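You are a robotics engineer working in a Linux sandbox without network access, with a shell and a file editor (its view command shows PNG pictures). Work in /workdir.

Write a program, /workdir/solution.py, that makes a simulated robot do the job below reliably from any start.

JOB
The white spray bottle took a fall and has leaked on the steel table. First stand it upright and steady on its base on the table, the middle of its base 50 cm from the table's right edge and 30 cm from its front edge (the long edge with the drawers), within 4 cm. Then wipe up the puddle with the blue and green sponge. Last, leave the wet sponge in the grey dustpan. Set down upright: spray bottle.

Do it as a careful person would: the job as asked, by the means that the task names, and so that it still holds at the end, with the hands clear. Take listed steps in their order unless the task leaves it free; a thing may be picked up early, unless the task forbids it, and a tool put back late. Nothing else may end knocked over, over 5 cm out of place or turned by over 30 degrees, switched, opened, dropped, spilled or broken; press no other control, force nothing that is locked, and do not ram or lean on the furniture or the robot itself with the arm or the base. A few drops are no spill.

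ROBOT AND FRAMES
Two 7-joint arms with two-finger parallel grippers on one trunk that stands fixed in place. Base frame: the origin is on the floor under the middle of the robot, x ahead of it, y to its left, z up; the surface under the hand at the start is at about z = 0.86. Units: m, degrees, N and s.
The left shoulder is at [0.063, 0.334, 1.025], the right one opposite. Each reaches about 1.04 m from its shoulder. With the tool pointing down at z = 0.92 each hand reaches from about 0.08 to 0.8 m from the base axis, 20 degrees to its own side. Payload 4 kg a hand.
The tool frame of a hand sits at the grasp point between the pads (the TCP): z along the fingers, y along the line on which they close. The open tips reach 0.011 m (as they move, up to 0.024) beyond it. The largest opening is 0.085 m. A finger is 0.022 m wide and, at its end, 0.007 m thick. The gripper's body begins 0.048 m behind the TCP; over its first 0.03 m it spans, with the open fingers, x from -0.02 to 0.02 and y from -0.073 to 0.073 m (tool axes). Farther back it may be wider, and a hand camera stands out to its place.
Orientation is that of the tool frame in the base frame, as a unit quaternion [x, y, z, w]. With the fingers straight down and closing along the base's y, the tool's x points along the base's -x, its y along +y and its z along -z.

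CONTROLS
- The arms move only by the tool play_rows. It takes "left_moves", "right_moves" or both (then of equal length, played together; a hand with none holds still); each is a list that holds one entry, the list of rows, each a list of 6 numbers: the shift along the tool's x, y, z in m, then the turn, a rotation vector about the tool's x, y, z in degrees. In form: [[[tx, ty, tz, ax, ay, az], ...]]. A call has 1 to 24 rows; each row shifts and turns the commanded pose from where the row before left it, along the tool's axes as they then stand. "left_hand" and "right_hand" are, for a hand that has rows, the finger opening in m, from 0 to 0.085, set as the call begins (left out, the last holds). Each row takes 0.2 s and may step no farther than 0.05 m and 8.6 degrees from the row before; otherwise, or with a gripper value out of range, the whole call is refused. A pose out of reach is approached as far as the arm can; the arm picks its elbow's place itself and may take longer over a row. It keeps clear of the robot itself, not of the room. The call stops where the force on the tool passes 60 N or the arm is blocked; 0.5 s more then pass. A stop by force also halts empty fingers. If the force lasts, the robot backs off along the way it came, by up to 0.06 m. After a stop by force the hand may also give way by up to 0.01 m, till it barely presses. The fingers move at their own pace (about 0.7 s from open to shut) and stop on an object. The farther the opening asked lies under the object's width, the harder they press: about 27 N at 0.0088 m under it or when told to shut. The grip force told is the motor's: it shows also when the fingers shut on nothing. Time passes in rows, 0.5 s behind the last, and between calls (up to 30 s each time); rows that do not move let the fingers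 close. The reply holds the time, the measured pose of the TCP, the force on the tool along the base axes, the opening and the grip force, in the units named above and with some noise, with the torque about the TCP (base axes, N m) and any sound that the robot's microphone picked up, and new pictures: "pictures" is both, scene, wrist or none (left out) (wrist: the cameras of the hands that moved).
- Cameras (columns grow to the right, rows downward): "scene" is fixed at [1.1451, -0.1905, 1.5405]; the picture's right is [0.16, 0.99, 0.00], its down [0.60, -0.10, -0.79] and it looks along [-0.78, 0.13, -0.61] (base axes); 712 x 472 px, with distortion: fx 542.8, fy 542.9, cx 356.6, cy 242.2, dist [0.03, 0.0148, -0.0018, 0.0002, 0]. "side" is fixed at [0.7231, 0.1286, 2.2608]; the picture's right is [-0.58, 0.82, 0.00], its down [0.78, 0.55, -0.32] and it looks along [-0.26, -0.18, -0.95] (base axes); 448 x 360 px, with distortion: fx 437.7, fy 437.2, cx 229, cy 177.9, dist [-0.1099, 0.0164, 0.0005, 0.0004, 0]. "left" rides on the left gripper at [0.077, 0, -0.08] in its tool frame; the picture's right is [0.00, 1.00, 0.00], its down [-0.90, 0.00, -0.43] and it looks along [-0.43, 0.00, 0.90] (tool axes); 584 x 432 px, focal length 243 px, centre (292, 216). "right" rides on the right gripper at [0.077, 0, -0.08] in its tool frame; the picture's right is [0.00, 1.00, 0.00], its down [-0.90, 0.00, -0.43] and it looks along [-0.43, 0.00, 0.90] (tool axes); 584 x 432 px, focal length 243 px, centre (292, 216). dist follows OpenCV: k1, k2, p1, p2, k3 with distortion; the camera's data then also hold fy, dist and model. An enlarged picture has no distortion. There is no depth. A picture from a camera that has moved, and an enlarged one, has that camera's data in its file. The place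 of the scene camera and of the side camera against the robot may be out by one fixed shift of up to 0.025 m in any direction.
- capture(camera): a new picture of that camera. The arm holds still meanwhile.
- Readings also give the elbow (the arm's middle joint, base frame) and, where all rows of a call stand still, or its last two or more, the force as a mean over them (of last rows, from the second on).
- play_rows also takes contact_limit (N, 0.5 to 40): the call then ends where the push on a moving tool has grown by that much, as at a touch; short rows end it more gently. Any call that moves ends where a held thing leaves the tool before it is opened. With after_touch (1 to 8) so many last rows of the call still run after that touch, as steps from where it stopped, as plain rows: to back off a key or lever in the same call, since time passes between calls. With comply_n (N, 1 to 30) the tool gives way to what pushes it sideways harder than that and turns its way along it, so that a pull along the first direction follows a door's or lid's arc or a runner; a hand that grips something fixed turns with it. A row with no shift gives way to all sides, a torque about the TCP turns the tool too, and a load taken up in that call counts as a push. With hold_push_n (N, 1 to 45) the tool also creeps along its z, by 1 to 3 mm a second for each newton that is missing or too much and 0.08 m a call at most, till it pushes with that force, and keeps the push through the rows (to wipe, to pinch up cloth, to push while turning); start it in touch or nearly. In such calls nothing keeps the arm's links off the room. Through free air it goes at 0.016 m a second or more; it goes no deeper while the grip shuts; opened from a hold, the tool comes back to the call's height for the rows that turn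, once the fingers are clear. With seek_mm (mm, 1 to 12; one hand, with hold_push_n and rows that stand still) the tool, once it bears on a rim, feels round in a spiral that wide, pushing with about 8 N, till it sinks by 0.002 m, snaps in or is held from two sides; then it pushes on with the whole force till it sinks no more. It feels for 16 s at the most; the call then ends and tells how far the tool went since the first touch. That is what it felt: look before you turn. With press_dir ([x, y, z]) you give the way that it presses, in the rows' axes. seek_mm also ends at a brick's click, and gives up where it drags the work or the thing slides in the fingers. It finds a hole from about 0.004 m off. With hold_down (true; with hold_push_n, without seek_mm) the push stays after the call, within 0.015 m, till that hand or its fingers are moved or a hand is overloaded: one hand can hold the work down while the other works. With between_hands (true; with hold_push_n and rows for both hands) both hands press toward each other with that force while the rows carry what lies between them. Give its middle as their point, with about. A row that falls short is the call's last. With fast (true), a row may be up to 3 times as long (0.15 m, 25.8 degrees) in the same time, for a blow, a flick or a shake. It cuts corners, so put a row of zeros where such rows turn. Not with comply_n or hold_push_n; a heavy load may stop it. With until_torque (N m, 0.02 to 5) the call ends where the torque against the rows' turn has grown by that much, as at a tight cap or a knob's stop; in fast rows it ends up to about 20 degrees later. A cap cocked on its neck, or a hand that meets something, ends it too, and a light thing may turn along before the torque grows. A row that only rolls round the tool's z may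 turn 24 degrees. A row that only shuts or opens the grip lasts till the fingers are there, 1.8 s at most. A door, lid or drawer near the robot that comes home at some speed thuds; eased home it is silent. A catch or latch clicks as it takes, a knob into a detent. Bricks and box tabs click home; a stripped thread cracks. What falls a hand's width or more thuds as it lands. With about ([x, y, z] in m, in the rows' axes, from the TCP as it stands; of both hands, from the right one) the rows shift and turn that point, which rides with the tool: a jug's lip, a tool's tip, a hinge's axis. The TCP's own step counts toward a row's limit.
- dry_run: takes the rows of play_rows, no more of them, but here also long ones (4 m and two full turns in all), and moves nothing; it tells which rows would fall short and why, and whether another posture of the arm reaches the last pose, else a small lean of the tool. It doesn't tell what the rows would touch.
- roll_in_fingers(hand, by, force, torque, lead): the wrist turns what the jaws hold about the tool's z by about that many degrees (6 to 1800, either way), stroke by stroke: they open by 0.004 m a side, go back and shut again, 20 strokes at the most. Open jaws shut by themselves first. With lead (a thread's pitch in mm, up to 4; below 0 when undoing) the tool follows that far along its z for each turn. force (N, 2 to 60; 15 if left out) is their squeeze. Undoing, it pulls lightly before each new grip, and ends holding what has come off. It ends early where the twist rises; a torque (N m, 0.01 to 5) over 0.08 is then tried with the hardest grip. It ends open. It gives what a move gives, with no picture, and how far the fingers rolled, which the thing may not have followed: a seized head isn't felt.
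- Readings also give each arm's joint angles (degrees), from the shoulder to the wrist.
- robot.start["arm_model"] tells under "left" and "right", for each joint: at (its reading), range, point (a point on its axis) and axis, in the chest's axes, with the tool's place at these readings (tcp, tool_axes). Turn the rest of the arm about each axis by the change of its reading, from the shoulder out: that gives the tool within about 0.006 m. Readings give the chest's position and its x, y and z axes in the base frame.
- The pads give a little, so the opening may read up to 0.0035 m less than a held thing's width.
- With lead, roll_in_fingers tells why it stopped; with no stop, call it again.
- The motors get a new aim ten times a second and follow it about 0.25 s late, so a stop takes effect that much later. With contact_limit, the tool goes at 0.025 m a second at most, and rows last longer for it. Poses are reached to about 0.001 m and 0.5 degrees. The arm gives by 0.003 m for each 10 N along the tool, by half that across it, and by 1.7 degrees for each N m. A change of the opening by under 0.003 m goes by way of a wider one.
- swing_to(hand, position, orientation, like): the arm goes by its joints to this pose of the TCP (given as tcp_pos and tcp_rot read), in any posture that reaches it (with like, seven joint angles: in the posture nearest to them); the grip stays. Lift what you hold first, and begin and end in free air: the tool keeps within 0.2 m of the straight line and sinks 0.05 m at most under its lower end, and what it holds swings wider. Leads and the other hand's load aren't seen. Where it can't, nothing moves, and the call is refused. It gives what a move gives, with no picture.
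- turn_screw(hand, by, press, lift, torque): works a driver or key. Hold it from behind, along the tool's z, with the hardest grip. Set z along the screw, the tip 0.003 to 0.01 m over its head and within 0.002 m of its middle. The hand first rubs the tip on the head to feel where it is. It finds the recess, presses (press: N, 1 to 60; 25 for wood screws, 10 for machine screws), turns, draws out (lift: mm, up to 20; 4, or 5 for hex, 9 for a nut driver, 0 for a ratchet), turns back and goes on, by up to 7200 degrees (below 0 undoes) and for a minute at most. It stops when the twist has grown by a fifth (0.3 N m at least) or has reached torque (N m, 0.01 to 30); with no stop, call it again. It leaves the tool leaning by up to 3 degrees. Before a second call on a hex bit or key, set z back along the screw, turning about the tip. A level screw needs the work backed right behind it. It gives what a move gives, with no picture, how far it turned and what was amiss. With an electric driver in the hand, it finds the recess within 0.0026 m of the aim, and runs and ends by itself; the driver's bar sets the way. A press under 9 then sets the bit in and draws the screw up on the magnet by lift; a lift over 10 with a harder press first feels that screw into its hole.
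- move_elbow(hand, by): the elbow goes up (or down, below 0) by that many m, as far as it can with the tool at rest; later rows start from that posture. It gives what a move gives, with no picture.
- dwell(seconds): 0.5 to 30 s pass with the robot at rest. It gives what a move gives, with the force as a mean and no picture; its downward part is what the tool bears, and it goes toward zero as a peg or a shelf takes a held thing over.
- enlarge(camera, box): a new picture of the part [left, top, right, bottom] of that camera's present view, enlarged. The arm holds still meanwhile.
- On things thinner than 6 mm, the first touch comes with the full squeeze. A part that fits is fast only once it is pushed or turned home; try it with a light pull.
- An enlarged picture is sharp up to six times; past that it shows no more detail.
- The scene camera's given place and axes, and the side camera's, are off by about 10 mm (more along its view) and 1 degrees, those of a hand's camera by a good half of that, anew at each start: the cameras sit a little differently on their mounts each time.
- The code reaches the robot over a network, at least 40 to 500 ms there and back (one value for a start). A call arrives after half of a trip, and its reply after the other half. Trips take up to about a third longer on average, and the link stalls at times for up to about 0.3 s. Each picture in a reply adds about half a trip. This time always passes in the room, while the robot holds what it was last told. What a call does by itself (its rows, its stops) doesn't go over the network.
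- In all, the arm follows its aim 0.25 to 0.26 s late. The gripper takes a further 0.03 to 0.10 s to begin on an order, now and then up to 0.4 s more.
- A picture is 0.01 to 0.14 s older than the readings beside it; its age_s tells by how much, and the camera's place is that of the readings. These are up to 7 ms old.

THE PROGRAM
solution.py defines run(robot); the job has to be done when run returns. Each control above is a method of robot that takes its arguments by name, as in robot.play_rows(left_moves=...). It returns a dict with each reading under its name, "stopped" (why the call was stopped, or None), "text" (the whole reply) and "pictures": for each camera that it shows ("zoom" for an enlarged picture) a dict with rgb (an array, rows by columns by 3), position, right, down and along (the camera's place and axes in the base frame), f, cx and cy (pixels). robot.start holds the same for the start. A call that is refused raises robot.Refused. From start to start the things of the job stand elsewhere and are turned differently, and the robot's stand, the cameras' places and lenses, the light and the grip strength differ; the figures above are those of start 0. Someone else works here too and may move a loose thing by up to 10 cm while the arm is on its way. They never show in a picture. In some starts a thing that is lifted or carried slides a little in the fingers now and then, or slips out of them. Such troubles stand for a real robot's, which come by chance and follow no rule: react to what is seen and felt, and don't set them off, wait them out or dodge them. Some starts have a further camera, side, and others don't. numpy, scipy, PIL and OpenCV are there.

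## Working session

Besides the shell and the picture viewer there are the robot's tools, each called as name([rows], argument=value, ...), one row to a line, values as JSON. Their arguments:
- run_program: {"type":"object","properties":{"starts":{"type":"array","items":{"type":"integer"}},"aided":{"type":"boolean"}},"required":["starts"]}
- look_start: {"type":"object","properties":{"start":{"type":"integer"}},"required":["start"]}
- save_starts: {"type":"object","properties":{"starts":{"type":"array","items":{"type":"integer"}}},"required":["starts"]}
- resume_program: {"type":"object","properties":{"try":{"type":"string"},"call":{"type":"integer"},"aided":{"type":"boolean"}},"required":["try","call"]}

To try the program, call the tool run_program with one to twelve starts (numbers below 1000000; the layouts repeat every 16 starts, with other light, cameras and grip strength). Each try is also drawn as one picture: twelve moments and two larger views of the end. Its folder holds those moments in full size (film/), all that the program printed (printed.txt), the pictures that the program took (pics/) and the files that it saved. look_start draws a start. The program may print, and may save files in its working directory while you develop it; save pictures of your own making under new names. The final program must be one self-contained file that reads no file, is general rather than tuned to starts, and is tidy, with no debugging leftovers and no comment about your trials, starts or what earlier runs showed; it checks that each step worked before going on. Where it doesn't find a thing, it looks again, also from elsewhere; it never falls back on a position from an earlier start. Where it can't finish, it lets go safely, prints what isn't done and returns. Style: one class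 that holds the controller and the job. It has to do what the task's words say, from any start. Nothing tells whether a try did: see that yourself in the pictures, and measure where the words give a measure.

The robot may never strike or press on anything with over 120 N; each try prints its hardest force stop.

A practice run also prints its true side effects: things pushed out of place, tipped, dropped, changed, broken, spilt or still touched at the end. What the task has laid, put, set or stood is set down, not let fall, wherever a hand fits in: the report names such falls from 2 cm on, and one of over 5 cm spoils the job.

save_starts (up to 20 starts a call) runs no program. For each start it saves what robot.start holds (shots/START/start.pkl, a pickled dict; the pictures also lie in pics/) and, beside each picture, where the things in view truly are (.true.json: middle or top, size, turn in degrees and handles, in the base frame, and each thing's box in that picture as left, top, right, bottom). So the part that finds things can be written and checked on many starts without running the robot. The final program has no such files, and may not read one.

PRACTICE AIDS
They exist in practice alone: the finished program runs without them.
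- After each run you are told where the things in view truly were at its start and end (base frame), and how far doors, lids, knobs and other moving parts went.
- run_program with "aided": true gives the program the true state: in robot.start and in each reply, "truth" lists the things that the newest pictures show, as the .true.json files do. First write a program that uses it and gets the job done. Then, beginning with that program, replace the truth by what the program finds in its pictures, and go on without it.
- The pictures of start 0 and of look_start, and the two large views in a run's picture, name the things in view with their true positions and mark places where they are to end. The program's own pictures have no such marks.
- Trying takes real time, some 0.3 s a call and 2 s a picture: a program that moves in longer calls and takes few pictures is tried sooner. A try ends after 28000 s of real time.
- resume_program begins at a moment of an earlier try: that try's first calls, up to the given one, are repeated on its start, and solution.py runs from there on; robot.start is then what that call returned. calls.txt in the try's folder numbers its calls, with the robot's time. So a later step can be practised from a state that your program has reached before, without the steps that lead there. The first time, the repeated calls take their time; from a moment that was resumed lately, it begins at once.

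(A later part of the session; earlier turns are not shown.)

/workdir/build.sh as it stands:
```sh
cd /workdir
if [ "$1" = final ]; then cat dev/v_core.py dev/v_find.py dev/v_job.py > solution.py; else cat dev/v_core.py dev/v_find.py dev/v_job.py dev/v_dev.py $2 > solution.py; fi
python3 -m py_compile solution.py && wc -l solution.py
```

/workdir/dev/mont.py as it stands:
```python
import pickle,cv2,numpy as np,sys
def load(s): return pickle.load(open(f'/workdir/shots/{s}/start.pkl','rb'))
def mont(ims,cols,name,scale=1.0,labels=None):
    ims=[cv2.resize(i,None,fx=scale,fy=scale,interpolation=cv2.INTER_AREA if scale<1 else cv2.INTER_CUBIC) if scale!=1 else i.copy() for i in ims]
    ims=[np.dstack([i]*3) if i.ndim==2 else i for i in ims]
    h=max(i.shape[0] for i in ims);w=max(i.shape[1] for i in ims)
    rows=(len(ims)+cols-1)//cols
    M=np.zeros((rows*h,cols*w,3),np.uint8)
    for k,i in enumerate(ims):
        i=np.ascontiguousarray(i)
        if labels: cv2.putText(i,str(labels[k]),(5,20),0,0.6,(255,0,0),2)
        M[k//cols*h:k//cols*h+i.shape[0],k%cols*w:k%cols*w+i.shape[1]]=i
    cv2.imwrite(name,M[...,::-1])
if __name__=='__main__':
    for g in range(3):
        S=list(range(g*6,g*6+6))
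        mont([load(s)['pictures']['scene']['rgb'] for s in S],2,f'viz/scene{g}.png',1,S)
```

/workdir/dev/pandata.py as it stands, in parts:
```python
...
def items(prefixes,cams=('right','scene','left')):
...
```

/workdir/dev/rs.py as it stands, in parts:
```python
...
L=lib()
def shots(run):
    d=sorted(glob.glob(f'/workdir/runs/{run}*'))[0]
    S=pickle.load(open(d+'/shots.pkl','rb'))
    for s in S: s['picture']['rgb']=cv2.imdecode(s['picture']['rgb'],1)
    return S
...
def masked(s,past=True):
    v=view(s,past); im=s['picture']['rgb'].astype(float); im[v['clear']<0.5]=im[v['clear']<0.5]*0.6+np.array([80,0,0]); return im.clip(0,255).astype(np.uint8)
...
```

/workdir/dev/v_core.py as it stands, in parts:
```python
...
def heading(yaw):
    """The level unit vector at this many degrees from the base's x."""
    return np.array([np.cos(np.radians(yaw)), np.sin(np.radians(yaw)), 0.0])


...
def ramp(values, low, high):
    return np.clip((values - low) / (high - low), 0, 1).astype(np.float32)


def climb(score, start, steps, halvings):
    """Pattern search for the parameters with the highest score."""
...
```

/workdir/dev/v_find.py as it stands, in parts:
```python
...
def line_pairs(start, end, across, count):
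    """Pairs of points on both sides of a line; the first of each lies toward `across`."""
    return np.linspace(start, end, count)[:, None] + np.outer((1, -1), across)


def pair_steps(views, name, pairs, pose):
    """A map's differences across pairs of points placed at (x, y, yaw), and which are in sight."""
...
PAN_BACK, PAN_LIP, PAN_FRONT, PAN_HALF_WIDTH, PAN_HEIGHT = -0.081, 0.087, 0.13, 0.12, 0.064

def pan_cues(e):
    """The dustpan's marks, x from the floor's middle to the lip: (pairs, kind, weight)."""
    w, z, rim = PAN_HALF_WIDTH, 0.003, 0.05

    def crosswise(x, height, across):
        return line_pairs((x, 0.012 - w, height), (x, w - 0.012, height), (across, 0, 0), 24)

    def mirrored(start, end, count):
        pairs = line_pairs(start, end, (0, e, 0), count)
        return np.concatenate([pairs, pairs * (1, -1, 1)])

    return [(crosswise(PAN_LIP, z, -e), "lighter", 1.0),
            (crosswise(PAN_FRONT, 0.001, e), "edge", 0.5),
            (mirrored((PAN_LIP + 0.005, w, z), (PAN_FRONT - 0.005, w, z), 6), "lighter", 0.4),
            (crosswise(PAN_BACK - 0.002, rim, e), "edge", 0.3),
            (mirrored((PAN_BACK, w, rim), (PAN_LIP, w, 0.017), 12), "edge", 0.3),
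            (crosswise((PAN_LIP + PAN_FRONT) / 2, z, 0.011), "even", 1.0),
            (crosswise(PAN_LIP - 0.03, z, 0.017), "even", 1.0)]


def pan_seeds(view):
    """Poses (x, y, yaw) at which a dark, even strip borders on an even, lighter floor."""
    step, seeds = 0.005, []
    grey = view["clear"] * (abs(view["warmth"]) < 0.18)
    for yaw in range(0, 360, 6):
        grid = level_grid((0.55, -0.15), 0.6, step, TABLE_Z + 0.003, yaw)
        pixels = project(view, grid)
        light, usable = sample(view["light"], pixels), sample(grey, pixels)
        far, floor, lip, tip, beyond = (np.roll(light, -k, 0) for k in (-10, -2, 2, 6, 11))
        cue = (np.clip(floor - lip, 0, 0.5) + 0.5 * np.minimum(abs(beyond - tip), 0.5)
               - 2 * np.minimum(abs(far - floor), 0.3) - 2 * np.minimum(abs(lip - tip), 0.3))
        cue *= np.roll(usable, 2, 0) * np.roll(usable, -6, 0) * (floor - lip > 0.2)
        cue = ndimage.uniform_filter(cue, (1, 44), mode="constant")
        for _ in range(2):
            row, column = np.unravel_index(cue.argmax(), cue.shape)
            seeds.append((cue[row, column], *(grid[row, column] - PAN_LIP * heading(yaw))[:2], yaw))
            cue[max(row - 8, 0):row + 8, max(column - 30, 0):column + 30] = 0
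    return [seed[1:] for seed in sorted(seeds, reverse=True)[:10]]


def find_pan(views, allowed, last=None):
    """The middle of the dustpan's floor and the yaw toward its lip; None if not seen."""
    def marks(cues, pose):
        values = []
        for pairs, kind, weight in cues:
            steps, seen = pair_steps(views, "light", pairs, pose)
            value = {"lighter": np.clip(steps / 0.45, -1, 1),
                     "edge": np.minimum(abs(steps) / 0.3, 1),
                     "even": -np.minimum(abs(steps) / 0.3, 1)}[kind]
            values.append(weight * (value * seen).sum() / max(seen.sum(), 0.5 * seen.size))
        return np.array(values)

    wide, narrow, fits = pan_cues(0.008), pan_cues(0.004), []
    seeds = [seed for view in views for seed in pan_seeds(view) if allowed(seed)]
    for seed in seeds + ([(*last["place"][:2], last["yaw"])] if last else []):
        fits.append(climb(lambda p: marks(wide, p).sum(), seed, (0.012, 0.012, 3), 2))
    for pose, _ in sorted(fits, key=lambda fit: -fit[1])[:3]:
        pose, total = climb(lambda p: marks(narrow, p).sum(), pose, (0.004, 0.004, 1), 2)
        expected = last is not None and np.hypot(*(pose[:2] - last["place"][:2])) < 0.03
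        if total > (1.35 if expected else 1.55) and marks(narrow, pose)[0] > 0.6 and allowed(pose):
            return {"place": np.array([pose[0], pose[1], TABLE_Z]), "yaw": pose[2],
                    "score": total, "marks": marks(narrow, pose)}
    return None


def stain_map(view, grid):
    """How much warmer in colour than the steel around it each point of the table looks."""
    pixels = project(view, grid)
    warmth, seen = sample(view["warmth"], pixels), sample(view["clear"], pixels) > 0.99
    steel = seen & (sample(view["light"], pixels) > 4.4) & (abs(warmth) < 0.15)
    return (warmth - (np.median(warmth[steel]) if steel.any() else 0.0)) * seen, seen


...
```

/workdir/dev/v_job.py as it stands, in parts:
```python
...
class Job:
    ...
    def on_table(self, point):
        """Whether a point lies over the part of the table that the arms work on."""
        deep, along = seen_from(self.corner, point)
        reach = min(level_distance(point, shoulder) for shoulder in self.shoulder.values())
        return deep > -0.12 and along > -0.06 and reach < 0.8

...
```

View /workdir/viz/h.png

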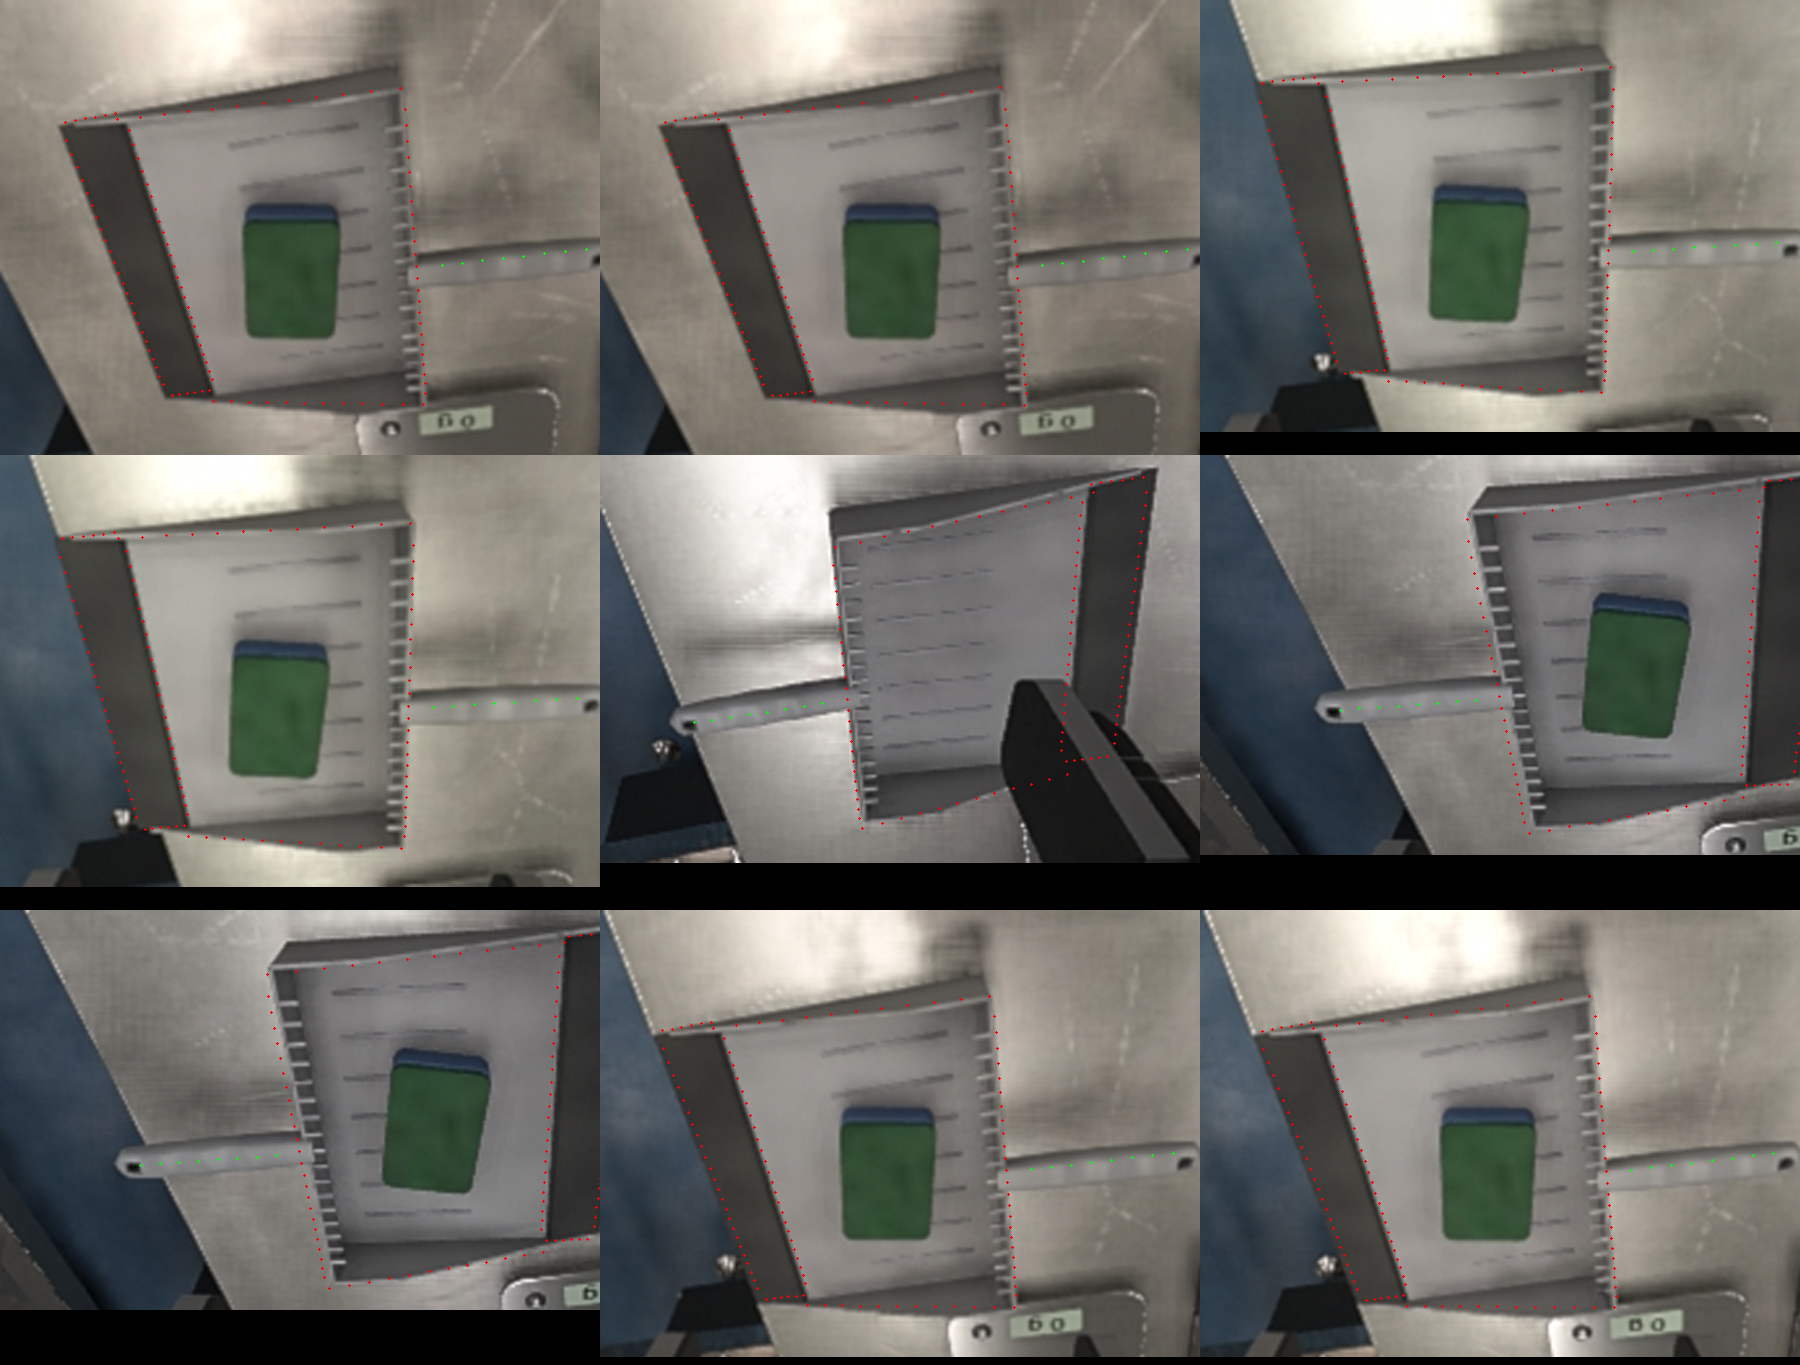

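```bash
cd /workdir; cp dev/v_find.py dev/v_find_old1.py; python3 - <<'EOF'
p='dev/v_find.py'; s=open(p).read()
a=s.index('def pan_cues(e):'); b=s.index('def pan_seeds(view):')
s=s[:a]+'''def pan_cues(e):
    """The dustpan's marks, x from the floor's middle to the lip: (pairs, kind, weight).

    Its rubber lip is much darker than its floor, and its plastic a little bluer than the steel.
    """
    w, z, rim = PAN_HALF_WIDTH, 0.003, 0.05

    def crosswise(x, height, across):
        return line_pairs((x, 0.012 - w, height), (x, w - 0.012, height), (across, 0, 0), 24)

    def mirrored(pairs):
        return np.concatenate([pairs, pairs * (1, -1, 1)])

    def lengthwise(start, end, count, across=e):
        return mirrored(line_pairs(start, end, (0, across, 0), count))

    floor = np.linspace((0.065, 0.005, z), (0.065, w - 0.03, z), 8)
    beside = np.linspace((-0.02, w + 0.045, 0), (0.1, w + 0.03, 0), 8)
    behind = np.linspace((-0.15, 0.06, 0), (-0.15, w, 0), 8)
    return [(crosswise(PAN_LIP, z, -e), "lighter", 1.0),
            (crosswise(PAN_FRONT, 0.001, e), "edge", 0.3),
            (lengthwise((PAN_LIP + 0.005, w, z), (PAN_FRONT - 0.005, w, z), 6), "lighter", 0.3),
            (crosswise(PAN_BACK - 0.002, rim, e), "edge", 0.3),
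            (lengthwise((PAN_BACK, w, rim), (PAN_LIP, w, 0.017), 12), "edge", 0.3),
            (crosswise((PAN_LIP + PAN_FRONT) / 2, z, 0.011), "even", 1.0),
            (crosswise(PAN_LIP - 0.02, z, 0.011), "even", 1.0),
            (mirrored(np.stack([np.vstack([beside, behind]), np.vstack([floor, floor])], 1)),
             "warmer", 0.6),
            (lengthwise((-0.11, 0.013, rim), (-0.19, 0.013, rim), 10, 0.013), "warmer", 0.6)]


'''+s[b:]
a=s.index('def find_pan('); b=s.index('def stain_map(')
s=s[:a]+'''def pan_marks(views, cues, pose):
    """How well each of the dustpan's marks shows with the pan at (x, y, yaw)."""
    marks = []
    for pairs, kind, weight in cues:
        steps, seen = pair_steps(views, "tint" if kind == "warmer" else "light", pairs, pose)
        if kind == "warmer":
            seen &= abs(steps) < 0.11
        value = {"lighter": np.clip(steps / 0.45, -1, 1),
                 "edge": np.minimum(abs(steps) / 0.3, 1),
                 "even": -np.minimum(abs(steps) / 0.3, 1),
                 "warmer": np.clip(steps / 0.03, -1, 1)}[kind]
        marks.append(weight * (value * seen).sum() / max(seen.sum(), 0.5 * seen.size))
    return np.array(marks)


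def pan_fits(views, allowed, last=None):
    for view in views:
        view["tint"] = cv2.GaussianBlur(view["warmth"], (0, 0), 1.2)
    wide, narrow = pan_cues(0.008), pan_cues(0.004)
    seeds = [seed for view in views for seed in pan_seeds(view) if allowed(seed)]
    seeds += [(*last["place"][:2], last["yaw"])] if last else []
    rough = [climb(lambda p: pan_marks(views, wide, p).sum(), seed, (0.012, 0.012, 3), 2)
             for seed in seeds]
    fits = []
    for pose, _ in sorted(rough, key=lambda fit: -fit[1]):
        if all(np.hypot(*(pose[:2] - other[:2])) > 0.03 for other, _ in fits) and len(fits) < 4:
            pose, total = climb(lambda p: pan_marks(views, narrow, p).sum(), pose, (0.004, 0.004, 1), 2)
            fits.append((pose, pan_marks(views, narrow, pose)))
    return fits


def find_pan(views, allowed, last=None):
    return None


'''+s[b:]
open(p,'w').write(s)
EOF
cat > dev/t_pan3.py <<'EOF'
from pandata import *
out=[]
for r,i,s,pan,J in items(sys.argv[2:]):
    v=view(s,True)
    T=lambda p:L['project'](v,np.array(p)@L['turn_z'](pan[2]).T+(pan[0],pan[1],0.86))
    vis=float(L['sample'](v['clear'],T(L['block'](np.linspace(-0.08,0.13,8),np.linspace(-0.12,0.12,8),[0.005]))[None]).mean())
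    fits=[(p,m) for p,m in L['pan_fits']([v],J.on_table) if J.on_table(p)]
    out.append((r,i,s['camera'],s['held'],s['stack'],pan,vis,fits))
pickle.dump(out,open(sys.argv[1],'wb'))
EOF
cd dev; (OMP_NUM_THREADS=1 timeout 570 python3 t_pan3.py /tmp/pa.pkl 016 015 014 012 & OMP_NUM_THREADS=1 timeout 570 python3 t_pan3.py /tmp/pb.pkl 013 010 009; wait); ls -la /tmp/p?.pkl
```

```text
-rw-r--r-- 1 agent agent 418324 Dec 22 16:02 /tmp/pa.pkl
-rw-r--r-- 1 agent agent 350923 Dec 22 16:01 /tmp/pb.pkl
```

```bash
cd /workdir/dev; cat > t_pan4.py <<'EOF'
import pickle,sys,numpy as np
np.set_printoptions(precision=2,suppress=True,linewidth=220)
D=sum((pickle.load(open(f,'rb')) for f in sys.argv[1:]),[])
T=[];F=[];miss=[]
for r,i,cam,held,stack,pan,vis,fits in D:
    tol=0.08 if cam=='scene' else 0.03; got=False
    for p,m in fits:
        d=np.hypot(p[0]-pan[0],p[1]-pan[1]); a=abs((p[2]-pan[2]+180)%360-180)
        if d<tol and a<8: T.append((m.sum(),r,i,cam,vis,d,m,held['right'])); got=True
        else: F.append((m.sum(),r,i,cam,vis,d,a,m,p))
    if not got and vis>0.7: miss.append((r,i,cam,round(vis,2),stack[-2:]))
F.sort(key=lambda x:-x[0])
print('false')
for f in F[:22]: print(f'{f[0]:.2f}',f[1],f[2],f[3],f'vis {f[4]:.2f} d {f[5]:.3f} a {f[6]:.0f}',f[7],f[8])
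print('true by visibility')
for lo,hi in((0.95,1.01),(0.8,0.95),(0.6,0.8),(0.4,0.6),(0.2,0.4)):
    for cam in('right','left','scene'):
        s=np.array([t[0] for t in T if lo<=t[4]<hi and t[3]==cam]); n=sum(1 for d in D if lo<=d[6]<hi and d[2]==cam)
        if len(s): print(lo,hi,cam,len(s),'of',n,np.percentile(s,[0,5,25,50,95]),'err',np.percentile([t[5]*1000 for t in T if lo<=t[4]<hi and t[3]==cam],[50,100]))
print('weak true')
for t in sorted([t for t in T if t[4]>0.8],key=lambda t:t[0])[:15]: print(f'{t[0]:.2f}',t[1],t[2],t[3],f'{t[4]:.2f} {t[5]:.3f}',t[6],t[7])
print('missed',len(miss),[m for m in miss if m[2]!='left'][:30])
EOF
python3 t_pan4.py /tmp/pa.pkl /tmp/pb.pkl
```

```text
false
2.45 016_start102 34 right vis 0.88 d 0.217 a 180 [ 0.98  0.3   0.29  0.3   0.04 -0.09 -0.25  0.4   0.49] [ 0.65 -0.5  90.  ]
2.37 016_start105 22 right vis 0.90 d 0.226 a 180 [ 1.    0.3   0.29  0.28  0.04 -0.13 -0.27  0.47  0.39] [ 0.67 -0.41 90.5 ]
2.30 015_start41 22 right vis 0.75 d 0.219 a 180 [ 0.99  0.3   0.17  0.18  0.05 -0.14 -0.32  0.52  0.56] [ 0.67 -0.4  90.  ]
2.22 015_start25 22 right vis 0.77 d 0.216 a 180 [ 1.    0.3   0.01  0.3   0.03 -0.16 -0.29  0.49  0.54] [ 0.68 -0.39 90.  ]
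2.17 013_start25 34 right vis 1.00 d 0.215 a 178 [ 0.96  0.3   0.29  0.1   0.02 -0.12 -0.25  0.31  0.55] [ 0.67 -0.4  88.5 ]
2.07 013_start25 35 right vis 1.00 d 0.217 a 180 [ 0.8   0.3   0.18  0.27  0.02 -0.13 -0.22  0.31  0.55] [ 0.66 -0.4  89.5 ]
2.02 010_start16 7 right vis 0.62 d 0.219 a 179 [ 1.    0.3   0.3   0.02  0.06 -0.09 -0.09  0.52  0.  ] [  0.57  -0.12 267.  ]
2.02 012_start16 7 right vis 0.63 d 0.220 a 179 [ 1.    0.3   0.3   0.02  0.07 -0.09 -0.09  0.52  0.  ] [  0.57  -0.12 267.  ]
1.99 013_start21 23 right vis 0.69 d 0.033 a 4 [ 1.    0.3   0.02  0.21  0.08 -0.09 -0.07  0.6  -0.06] [  0.71  -0.35 266.5 ]
1.98 016_start102 34 right vis 0.88 d 0.033 a 2 [ 0.97  0.3   0.01  0.24  0.02 -0.16 -0.02  0.56  0.07] [  0.68  -0.29 267.5 ]
1.95 015_start32 7 right vis 0.66 d 0.218 a 180 [ 1.    0.3   0.3   0.02  0.08 -0.07 -0.14  0.46  0.  ] [  0.57  -0.12 268.5 ]
1.94 014_start21 23 right vis 0.72 d 0.031 a 4 [ 1.    0.26  0.03  0.19  0.06 -0.13 -0.07  0.6  -0.  ] [  0.71  -0.35 265.5 ]
1.93 009_start7 6 right vis 0.80 d 0.041 a 2 [ 0.99  0.3   0.01  0.18  0.04 -0.13 -0.04  0.58 -0.  ] [  0.72  -0.29 267.5 ]
1.92 012_start16 19 right vis 0.64 d 0.220 a 180 [ 1.    0.3   0.3   0.02  0.04 -0.08 -0.04  0.37  0.  ] [  0.57  -0.11 267.5 ]
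1.91 015_start29 23 right vis 0.75 d 0.035 a 4 [ 0.98  0.3   0.02  0.17  0.02 -0.14 -0.02  0.59 -0.02] [  0.76  -0.37 266.  ]
1.90 016_start101 23 right vis 0.81 d 0.036 a 2 [ 1.    0.3   0.01  0.21  0.02 -0.15 -0.03  0.55 -0.  ] [  0.72  -0.35 267.5 ]
1.90 016_start102 40 right vis 0.56 d 0.218 a 180 [ 1.    0.3   0.3   0.04  0.02 -0.05 -0.12  0.04  0.37] [ 0.65 -0.5  90.  ]
1.87 016_start105 28 right vis 0.67 d 0.221 a 179 [ 1.    0.3   0.29  0.05  0.03 -0.1  -0.1   0.14  0.27] [ 0.67 -0.4  91.  ]
1.86 013_start28 23 right vis 0.87 d 0.119 a 2 [ 0.98  0.3  -0.01  0.2   0.06 -0.12 -0.1   0.46  0.08] [  0.51  -0.3  259.5 ]
1.85 016_start107 6 right vis 0.97 d 0.042 a 2 [ 0.97  0.3   0.01  0.18  0.03 -0.13 -0.05  0.54  0.  ] [  0.75  -0.28 268.  ]
1.85 016_start102 46 right vis 0.57 d 0.218 a 180 [ 1.    0.3   0.3   0.05  0.03 -0.07 -0.15  0.04  0.36] [ 0.65 -0.5  90.  ]
1.85 016_start107 22 right vis 0.78 d 0.035 a 4 [ 0.95  0.3   0.02  0.19  0.02 -0.16 -0.05  0.59 -0.01] [  0.75  -0.28 266.5 ]
true by visibility
0.95 1.01 right 155 of 152 [1.46 2.   2.61 2.81 3.07] err [ 4.55 28.02]
0.95 1.01 left 8 of 19 [1.16 1.26 1.49 2.61 2.96] err [ 4.44 29.91]
0.95 1.01 scene 72 of 44 [1.13 1.22 1.49 2.38 3.03] err [37.82 68.77]
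0.8 0.95 right 68 of 68 [1.28 1.46 2.13 2.71 3.01] err [ 4.83 29.92]
0.8 0.95 left 5 of 5 [1.72 1.73 1.78 2.06 2.1 ] err [ 8.35 10.48]
0.8 0.95 scene 2 of 2 [2.51 2.52 2.52 2.53 2.54] err [50.   67.48]
0.6 0.8 right 56 of 65 [0.82 1.64 2.41 2.64 3.03] err [ 4.98 29.63]
0.6 0.8 left 5 of 5 [1.4  1.46 1.69 1.88 1.93] err [12.65 16.55]
0.6 0.8 scene 1 of 1 [2.73 2.73 2.73 2.73 2.73] err [18.36 18.36]
0.4 0.6 right 73 of 94 [0.92 1.36 1.95 2.52 2.9 ] err [ 4.24 26.26]
0.4 0.6 left 11 of 19 [1.27 1.31 1.73 1.83 1.91] err [13.39 17.46]
0.2 0.4 right 69 of 115 [0.94 1.07 1.19 1.51 2.25] err [ 7.21 26.91]
0.2 0.4 left 4 of 35 [1.73 1.73 1.73 1.74 1.77] err [ 7.46 10.66]
weak true
1.13 010_start10 23 scene 1.00 0.061 [ 0.69  0.22 -0.    0.12  0.06 -0.14 -0.18  0.12  0.26] sponge
1.16 010_start10 32 scene 1.00 0.063 [ 0.68  0.11  0.    0.22  0.07 -0.16 -0.09  0.07  0.24] sponge
1.16 010_start10 12 left 1.00 0.008 [ 0.43  0.11  0.28  0.1   0.24 -0.23 -0.14  0.09  0.27] None
1.21 013_start21 22 scene 1.00 0.062 [ 0.9   0.27  0.01  0.09  0.08 -0.17 -0.08 -0.04  0.15] sponge
1.22 013_start27 26 scene 0.98 0.066 [ 0.84  0.17  0.    0.2   0.04 -0.17 -0.23  0.34  0.02] None
1.22 015_start30 22 scene 1.00 0.038 [ 0.86  0.22 -0.01  0.07  0.16 -0.18 -0.13  0.35 -0.12] sponge
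1.22 014_start21 22 scene 1.00 0.062 [ 0.9   0.26  0.01  0.11  0.07 -0.17 -0.07 -0.05  0.16] sponge
1.24 014_start30 22 scene 1.00 0.039 [ 0.84  0.23 -0.    0.07  0.15 -0.19 -0.12  0.33 -0.06] sponge
1.26 014_start29 27 scene 1.00 0.043 [ 0.83  0.26  0.03  0.19  0.06 -0.13 -0.06 -0.03  0.12] sponge
1.28 015_start29 22 scene 1.00 0.043 [ 0.83  0.26  0.03  0.19  0.06 -0.13 -0.06 -0.03  0.13] sponge
1.28 016_start110 31 right 0.86 0.023 [ 0.9   0.03  0.01  0.23  0.2  -0.11 -0.06  0.07  0.  ] sponge
1.35 014_start30 28 scene 1.00 0.038 [ 0.86  0.22 -0.01  0.09  0.17 -0.19 -0.13  0.36 -0.02] sponge
1.37 015_start32 18 right 0.86 0.009 [ 1.    0.29  0.16  0.    0.03 -0.2  -0.21  0.3   0.  ] None
1.37 012_start3 7 right 0.86 0.028 [ 0.88  0.28  0.03  0.03  0.08 -0.23 -0.17  0.47  0.  ] None
1.39 010_start15 19 scene 1.00 0.064 [ 0.78  0.28 -0.01  0.24  0.03 -0.21 -0.05  0.26  0.07] sponge
missed 19 [('014_start29', 29, 'right', 0.75, ['look_past_bottle', 'look']), ('014_start29', 47, 'right', 0.78, ['look_past_bottle', 'look']), ('014_start29', 61, 'right', 0.77, ['look_past_bottle', 'look']), ('016_start104', 6, 'right', 0.84, ['survey', 'look']), ('016_start106', 22, 'right', 0.88, ['look_past_bottle', 'look']), ('010_start12', 6, 'right', 0.86, ['survey', 'look']), ('013_start28', 6, 'right', 0.83, ['survey', 'look'])]
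```

```bash
cd /workdir/dev; cat > t_pan5.py <<'EOF'
from pandata import *
from mont import mont
ims=[]
for a in sys.argv[1:]:
    r,i,x,y,yaw=a.split(','); s=shots(r)[int(i)]; v=view(s,True); k=1.5
    w=np.clip(128+cv2.GaussianBlur(v['warmth'],(0,0),1.2)*1000,0,255).astype(np.uint8)
    for im in (masked(s),np.dstack([w]*3)):
        im=cv2.resize(im[:330],None,fx=k,fy=k,interpolation=cv2.INTER_CUBIC)
        for pairs,kind,_ in L['pan_cues'](0.004):
            px=L['project'](v,pairs@L['turn_z'](float(yaw)).T+(float(x),float(y),0.86))
            for p in px:
                for q,c in zip(p,((255,0,0),(0,255,0)) if kind=='warmer' else ((255,255,0),(0,255,255))): cv2.circle(im,tuple(((q+0.5)*k).astype(int)),1,c,-1)
        ims.append(im)
mont(ims,2,'/workdir/viz/h.png',1)
EOF
python3 t_pan5.py 016_start102,34,0.65,-0.497,90 016_start105,22,0.67,-0.405,90.5 010_start16,7,0.57,-0.117,267
```

```text
(no output)
```

View /workdir/viz/h.png

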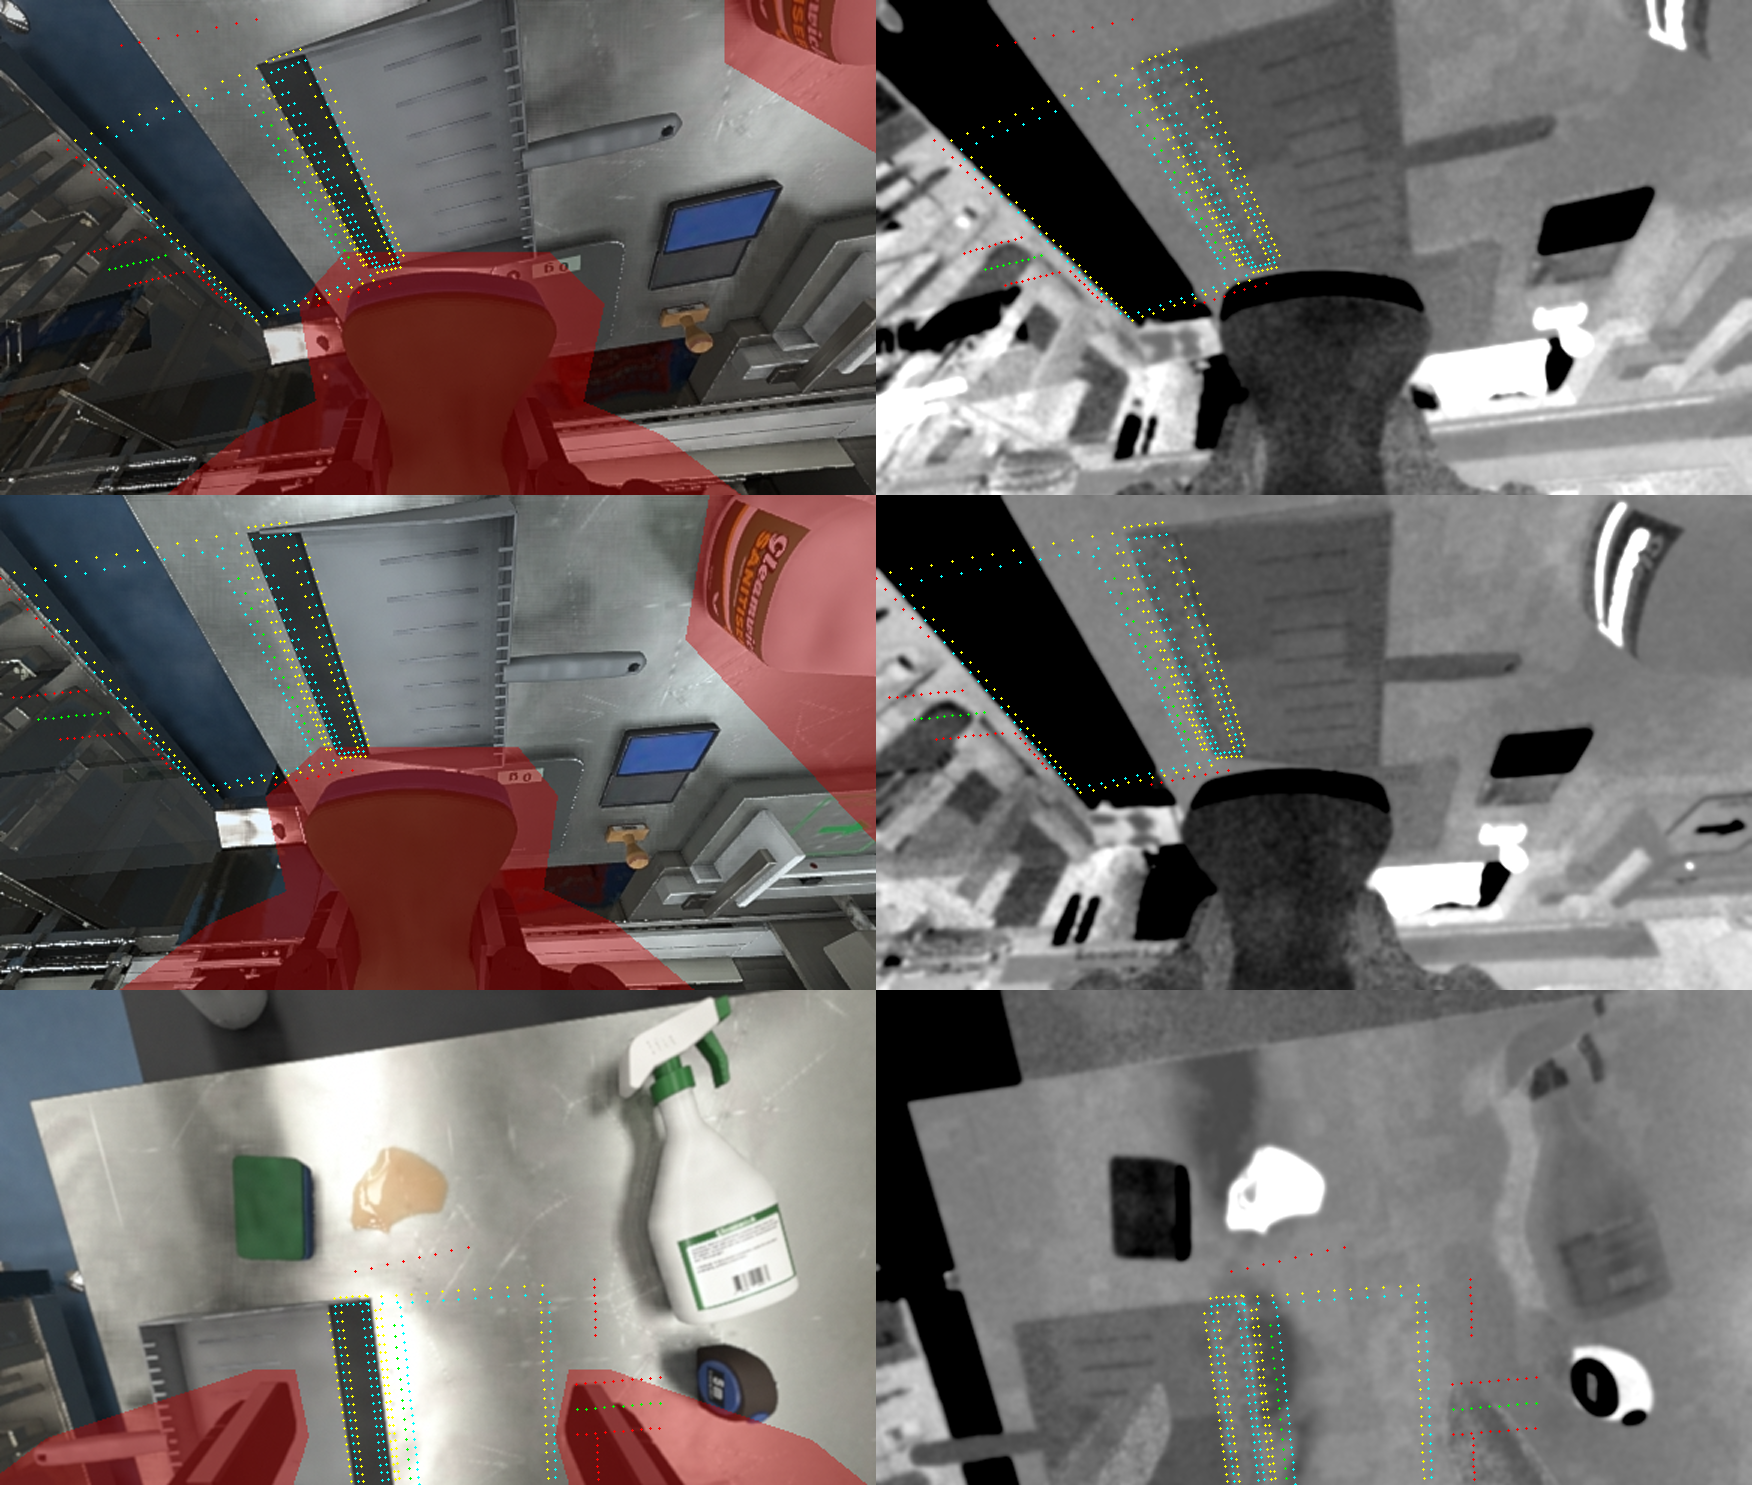

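```bash
cd /workdir; python3 - <<'EOF'
p='dev/v_find.py'; s=open(p).read()
a=s.index('def pan_cues(e):'); b=s.index('def pan_seeds(view):')
s=s[:a]+'''def pan_cues(e):
    """The dustpan's marks, x from the floor's middle to the lip: (pairs, kind, weight).

    Its rubber lip is much darker than its floor, and its plastic a little bluer than the steel.
    """
    w, z, rim = PAN_HALF_WIDTH, 0.003, 0.05

    def crosswise(x, height, across, margin=0.012):
        return line_pairs((x, margin - w, height), (x, w - margin, height), (across, 0, 0), 24)

    def mirrored(pairs):
        return np.concatenate([pairs, pairs * (1, -1, 1)])

    def lengthwise(start, end, count, across=e):
        return mirrored(line_pairs(start, end, (0, across, 0), count))

    floor = np.linspace((0.065, 0.005, z), (0.065, w - 0.03, z), 8)
    around = [np.linspace((-0.02, w + 0.045, 0), (0.1, w + 0.03, 0), 8),
              np.linspace((-0.15, 0.06, 0), (-0.15, w, 0), 8),
              np.linspace((PAN_FRONT + 0.02, 0.005, 0), (PAN_FRONT + 0.02, w, 0), 8)]
    return [(crosswise(PAN_LIP, z, -e), "lighter", 1.0),
            (crosswise(PAN_FRONT, 0.001, e), "edge", 0.3),
            (lengthwise((PAN_LIP + 0.005, w, z), (PAN_FRONT - 0.005, w, z), 6), "lighter", 0.3),
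            (crosswise(PAN_BACK - 0.002, rim, e), "edge", 0.3),
            (lengthwise((PAN_BACK, w, rim), (PAN_LIP, w, 0.017), 12), "edge", 0.3),
            (crosswise((PAN_LIP + PAN_FRONT) / 2, z, 0.011), "even", 1.0),
            (crosswise(PAN_LIP - 0.02, z, 0.011), "even", 1.0),
            (mirrored(np.concatenate([np.stack([steel, floor], 1) for steel in around])),
             "warmer", 0.8),
            (lengthwise((-0.11, 0.013, rim), (-0.19, 0.013, rim), 10, 0.013), "warmer", 0.5),
            (crosswise(0.005, z, 0.06, margin=0.03), "same tint", 1.0)]


'''+s[b:]
a=s.index('def pan_marks('); b=s.index('def find_pan(')
s=s[:a]+'''def pan_marks(views, cues, pose):
    """How well each of the dustpan's marks shows with the pan at (x, y, yaw)."""
    marks = []
    for pairs, kind, weight in cues:
        tinted = kind in ("warmer", "same tint")
        steps, seen = pair_steps(views, "tint" if tinted else "light", pairs, pose)
        if kind == "warmer":
            seen &= abs(steps) < 0.11
        value = {"lighter": np.clip(steps / 0.45, -1, 1),
                 "edge": np.minimum(abs(steps) / 0.3, 1),
                 "even": -np.minimum(abs(steps) / 0.3, 1),
                 "warmer": np.clip(steps / 0.03, -1, 1),
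                 "same tint": -ramp(abs(steps), 0.02, 0.06)}[kind]
        marks.append(weight * (value * seen).sum() / max(seen.sum(), 0.5 * seen.size))
    return np.array(marks)


def pan_fits(views, allowed, last=None):
    for view in views:
        view["tint"] = cv2.GaussianBlur(view["warmth"], (0, 0), 1.2) + (view["light"] > 5.52)
    wide, narrow = pan_cues(0.008), pan_cues(0.004)

    def refine(cues, pose, step):
        def score(trial):
            return pan_marks(views, cues, trial).sum()

        slides = np.outer(np.arange(-6, 7) * step, heading(pose[2] + 90))
        return climb(score, max(pose + slides, key=score), (step, step, 250 * step), 2)

    seeds = [seed for view in views for seed in pan_seeds(view)]
    seeds += [(*last["place"][:2], last["yaw"])] if last else []
    rough = [refine(wide, seed, 0.012)[0] for seed in seeds if allowed(seed)]
    fits = []
    for pose in sorted(rough, key=lambda p: -pan_marks(views, wide, p).sum()):
        if all(np.hypot(*(pose[:2] - other[:2])) > 0.03 for other, _ in fits) and len(fits) < 3:
            pose, total = refine(narrow, pose, 0.004)
            fits.append((pose, pan_marks(views, narrow, pose)))
    return fits


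'''+s[b:]
open(p,'w').write(s)
EOF
cd dev; sed -i "s/for r,i,s,pan,J in items(sys.argv\[2:\]):/for r,i,s,pan,J in items(sys.argv[2:],('right','scene')):/" t_pan3.py; time (OMP_NUM_THREADS=1 timeout 570 python3 t_pan3.py /tmp/pa.pkl 016 015 014 012 & OMP_NUM_THREADS=1 timeout 570 python3 t_pan3.py /tmp/pb.pkl 013 010 009; wait); python3 t_pan4.py /tmp/pa.pkl /tmp/pb.pkl
```

```text
false
2.11 009_start7 6 right vis 0.80 d 0.041 a 2 [ 0.98  0.3   0.01  0.17  0.04 -0.12 -0.04  0.77  0.    0.  ] [  0.72  -0.29 267.5 ]
2.08 016_start105 17 right vis 0.82 d 0.033 a 4 [ 0.99  0.22  0.01  0.17  0.03 -0.14 -0.05  0.79  0.06 -0.01] [  0.7   -0.19 266.5 ]
1.99 014_start25 7 right vis 0.91 d 0.045 a 2 [ 1.    0.3   0.    0.18  0.02 -0.1  -0.1   0.7  -0.01 -0.  ] [  0.71  -0.18 268.5 ]
1.92 015_start41 22 right vis 0.75 d 0.042 a 0 [ 0.99  0.3   0.01  0.27  0.05 -0.19 -0.13  0.62  0.    0.  ] [  0.71  -0.18 269.5 ]
1.91 016_start100 22 right vis 0.88 d 0.038 a 1 [ 1.    0.16  0.01  0.27  0.03 -0.11 -0.03  0.61 -0.03 -0.  ] [  0.72  -0.27 269.  ]
1.91 015_start29 23 right vis 0.75 d 0.040 a 3 [ 1.    0.3   0.02  0.21  0.01 -0.16 -0.02  0.55  0.    0.  ] [  0.77  -0.36 267.  ]
1.89 015_start32 24 right vis 1.00 d 0.035 a 2 [ 0.86  0.26 -0.    0.15  0.03 -0.22 -0.16  0.77  0.21 -0.  ] [ 0.6  -0.34 89.5 ]
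1.86 013_start19 40 right vis 1.00 d 0.036 a 2 [ 0.82  0.28  0.06  0.22  0.06 -0.15 -0.13  0.71 -0.    0.  ] [ 0.62 -0.23 84.5 ]
1.86 016_start108 22 right vis 0.90 d 0.034 a 2 [ 0.99  0.2   0.02  0.2   0.04 -0.17 -0.03  0.66 -0.04 -0.01] [  0.66  -0.32 254.5 ]
1.86 014_start33 6 right vis 1.00 d 0.032 a 1 [ 0.88  0.28  0.01  0.22  0.04 -0.15 -0.1   0.69  0.   -0.01] [  0.65  -0.23 271.  ]
1.85 016_start101 6 right vis 0.80 d 0.047 a 0 [ 0.99  0.23  0.    0.15  0.01 -0.05 -0.05  0.57 -0.   -0.  ] [  0.73  -0.34 270.  ]
1.84 013_start19 39 right vis 1.00 d 0.036 a 2 [ 0.85  0.28  0.06  0.22  0.06 -0.16 -0.14  0.7  -0.01 -0.01] [ 0.62 -0.23 84.5 ]
1.84 016_start108 22 right vis 0.90 d 0.121 a 2 [ 0.93  0.26 -0.    0.28  0.04 -0.14 -0.07  0.52  0.02  0.  ] [  0.51  -0.29 255.  ]
1.83 013_start28 23 right vis 0.87 d 0.121 a 0 [ 1.    0.3  -0.01  0.21  0.06 -0.14 -0.11  0.48  0.04  0.  ] [  0.51  -0.29 257.5 ]
1.79 015_start41 7 right vis 0.70 d 0.034 a 2 [ 0.99  0.28  0.01  0.11  0.04 -0.14 -0.16  0.64  0.02  0.  ] [  0.7   -0.18 267.5 ]
1.79 015_start25 7 right vis 0.97 d 0.048 a 0 [ 0.92  0.28  0.    0.18  0.04 -0.15 -0.1   0.67 -0.04  0.  ] [  0.72  -0.18 270.  ]
1.79 015_start25 22 right vis 0.77 d 0.129 a 5 [ 0.94  0.28  0.    0.16  0.09 -0.1  -0.18  0.6   0.    0.  ] [  0.54  -0.18 275.  ]
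1.78 016_start101 6 right vis 0.80 d 0.044 a 1 [ 1.    0.23  0.    0.15  0.02 -0.09 -0.05  0.54 -0.   -0.  ] [  0.72  -0.34 269.  ]
1.78 015_start41 17 right vis 0.73 d 0.034 a 3 [ 0.98  0.25  0.    0.16  0.03 -0.13 -0.03  0.5   0.02 -0.02] [  0.7   -0.18 267.  ]
1.74 010_start13 20 right vis 1.00 d 0.046 a 1 [ 0.83  0.3   0.    0.24  0.08 -0.18 -0.11  0.57  0.01 -0.  ] [  0.68  -0.36 271.  ]
1.74 016_start107 22 right vis 0.78 d 0.088 a 3 [ 0.85  0.24  0.03  0.2   0.02 -0.21 -0.12  0.65  0.08  0.  ] [  0.62  -0.28 267.  ]
1.74 015_start31 23 right vis 0.79 d 0.033 a 2 [ 0.99  0.22  0.02  0.25  0.04 -0.17 -0.03  0.44 -0.01  0.  ] [  0.66  -0.33 267.5 ]
true by visibility
0.95 1.01 right 182 of 152 [1.42 1.96 2.63 2.91 3.17] err [ 5.14 26.84]
0.95 1.01 scene 55 of 44 [1.03 1.38 2.37 2.62 3.14] err [19.05 77.39]
0.8 0.95 right 74 of 68 [1.41 1.72 2.42 2.77 3.12] err [ 4.52 28.78]
0.8 0.95 scene 2 of 2 [2.23 2.25 2.34 2.44 2.64] err [49.91 66.14]
0.6 0.8 right 58 of 65 [1.28 1.81 2.42 2.63 3.08] err [ 5.45 26.12]
0.6 0.8 scene 1 of 1 [2.57 2.57 2.57 2.57 2.57] err [16.64 16.64]
0.4 0.6 right 79 of 94 [1.13 1.35 2.05 2.53 2.9 ] err [ 4.24 27.98]
0.2 0.4 right 80 of 115 [0.37 0.94 1.28 1.56 2.3 ] err [ 7.69 28.04]
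weak true
1.03 013_start24 22 scene 1.00 0.077 [ 0.87  0.16  0.    0.02  0.01 -0.22 -0.1   0.37  0.   -0.08] sponge
1.30 009_start5 19 scene 1.00 0.032 [ 0.89  0.28 -0.    0.11  0.02 -0.16 -0.1   0.51 -0.24  0.  ] sponge
1.32 009_start5 19 scene 1.00 0.017 [ 0.94  0.3   0.03  0.09  0.18 -0.12 -0.12  0.31 -0.29 -0.  ] sponge
1.41 013_start28 22 scene 1.00 0.064 [ 0.77  0.2   0.01  0.22  0.04 -0.15 -0.2   0.52  0.01 -0.01] sponge
1.41 013_start26 6 right 0.91 0.029 [ 0.88  0.16  0.    0.23  0.14 -0.13 -0.14  0.52 -0.24 -0.01] None
1.42 013_start24 17 right 1.00 0.027 [ 0.92  0.21  0.    0.21  0.16 -0.21 -0.08  0.22  0.   -0.01] None
1.46 015_start32 18 right 0.86 0.008 [ 1.    0.29  0.17  0.    0.03 -0.21 -0.22  0.42  0.   -0.02] None
1.50 016_start108 23 right 1.00 0.026 [ 0.92  0.18 -0.    0.28  0.15 -0.19 -0.14  0.53 -0.21 -0.01] None
1.55 016_start109 17 right 0.95 0.019 [ 0.87  0.27 -0.    0.13  0.12 -0.13 -0.05  0.35  0.   -0.02] None
1.58 016_start101 22 scene 1.00 0.029 [ 0.9   0.28  0.    0.2   0.02 -0.1  -0.12  0.41 -0.    0.  ] sponge
1.63 010_start14 14 right 1.00 0.011 [ 0.98  0.22  0.13  0.    0.19 -0.13 -0.07  0.32  0.   -0.01] None
1.67 010_start16 21 right 0.83 0.007 [ 1.    0.29  0.22  0.05  0.04 -0.25 -0.11  0.44  0.   -0.01] None
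1.71 016_start104 6 right 0.84 0.027 [ 0.73  0.    0.13  0.15  0.03 -0.   -0.09  0.76 -0.    0.  ] None
1.73 016_start110 25 right 0.86 0.008 [ 1.    0.1   0.19  0.24  0.04 -0.13 -0.05  0.35  0.   -0.02] sponge
1.83 013_start25 17 scene 0.98 0.031 [ 0.86  0.27  0.    0.24  0.03 -0.13 -0.17  0.7   0.03 -0.  ] None
missed 5 [('014_start29', 29, 'right', 0.75, ['look_past_bottle', 'look']), ('014_start29', 47, 'right', 0.78, ['look_past_bottle', 'look']), ('014_start29', 61, 'right', 0.77, ['look_past_bottle', 'look']), ('010_start12', 6, 'right', 0.86, ['survey', 'look']), ('013_start28', 6, 'right', 0.83, ['survey', 'look'])]
real	3m13.002s
user	5m43.134s
sys	0m0.427s
```

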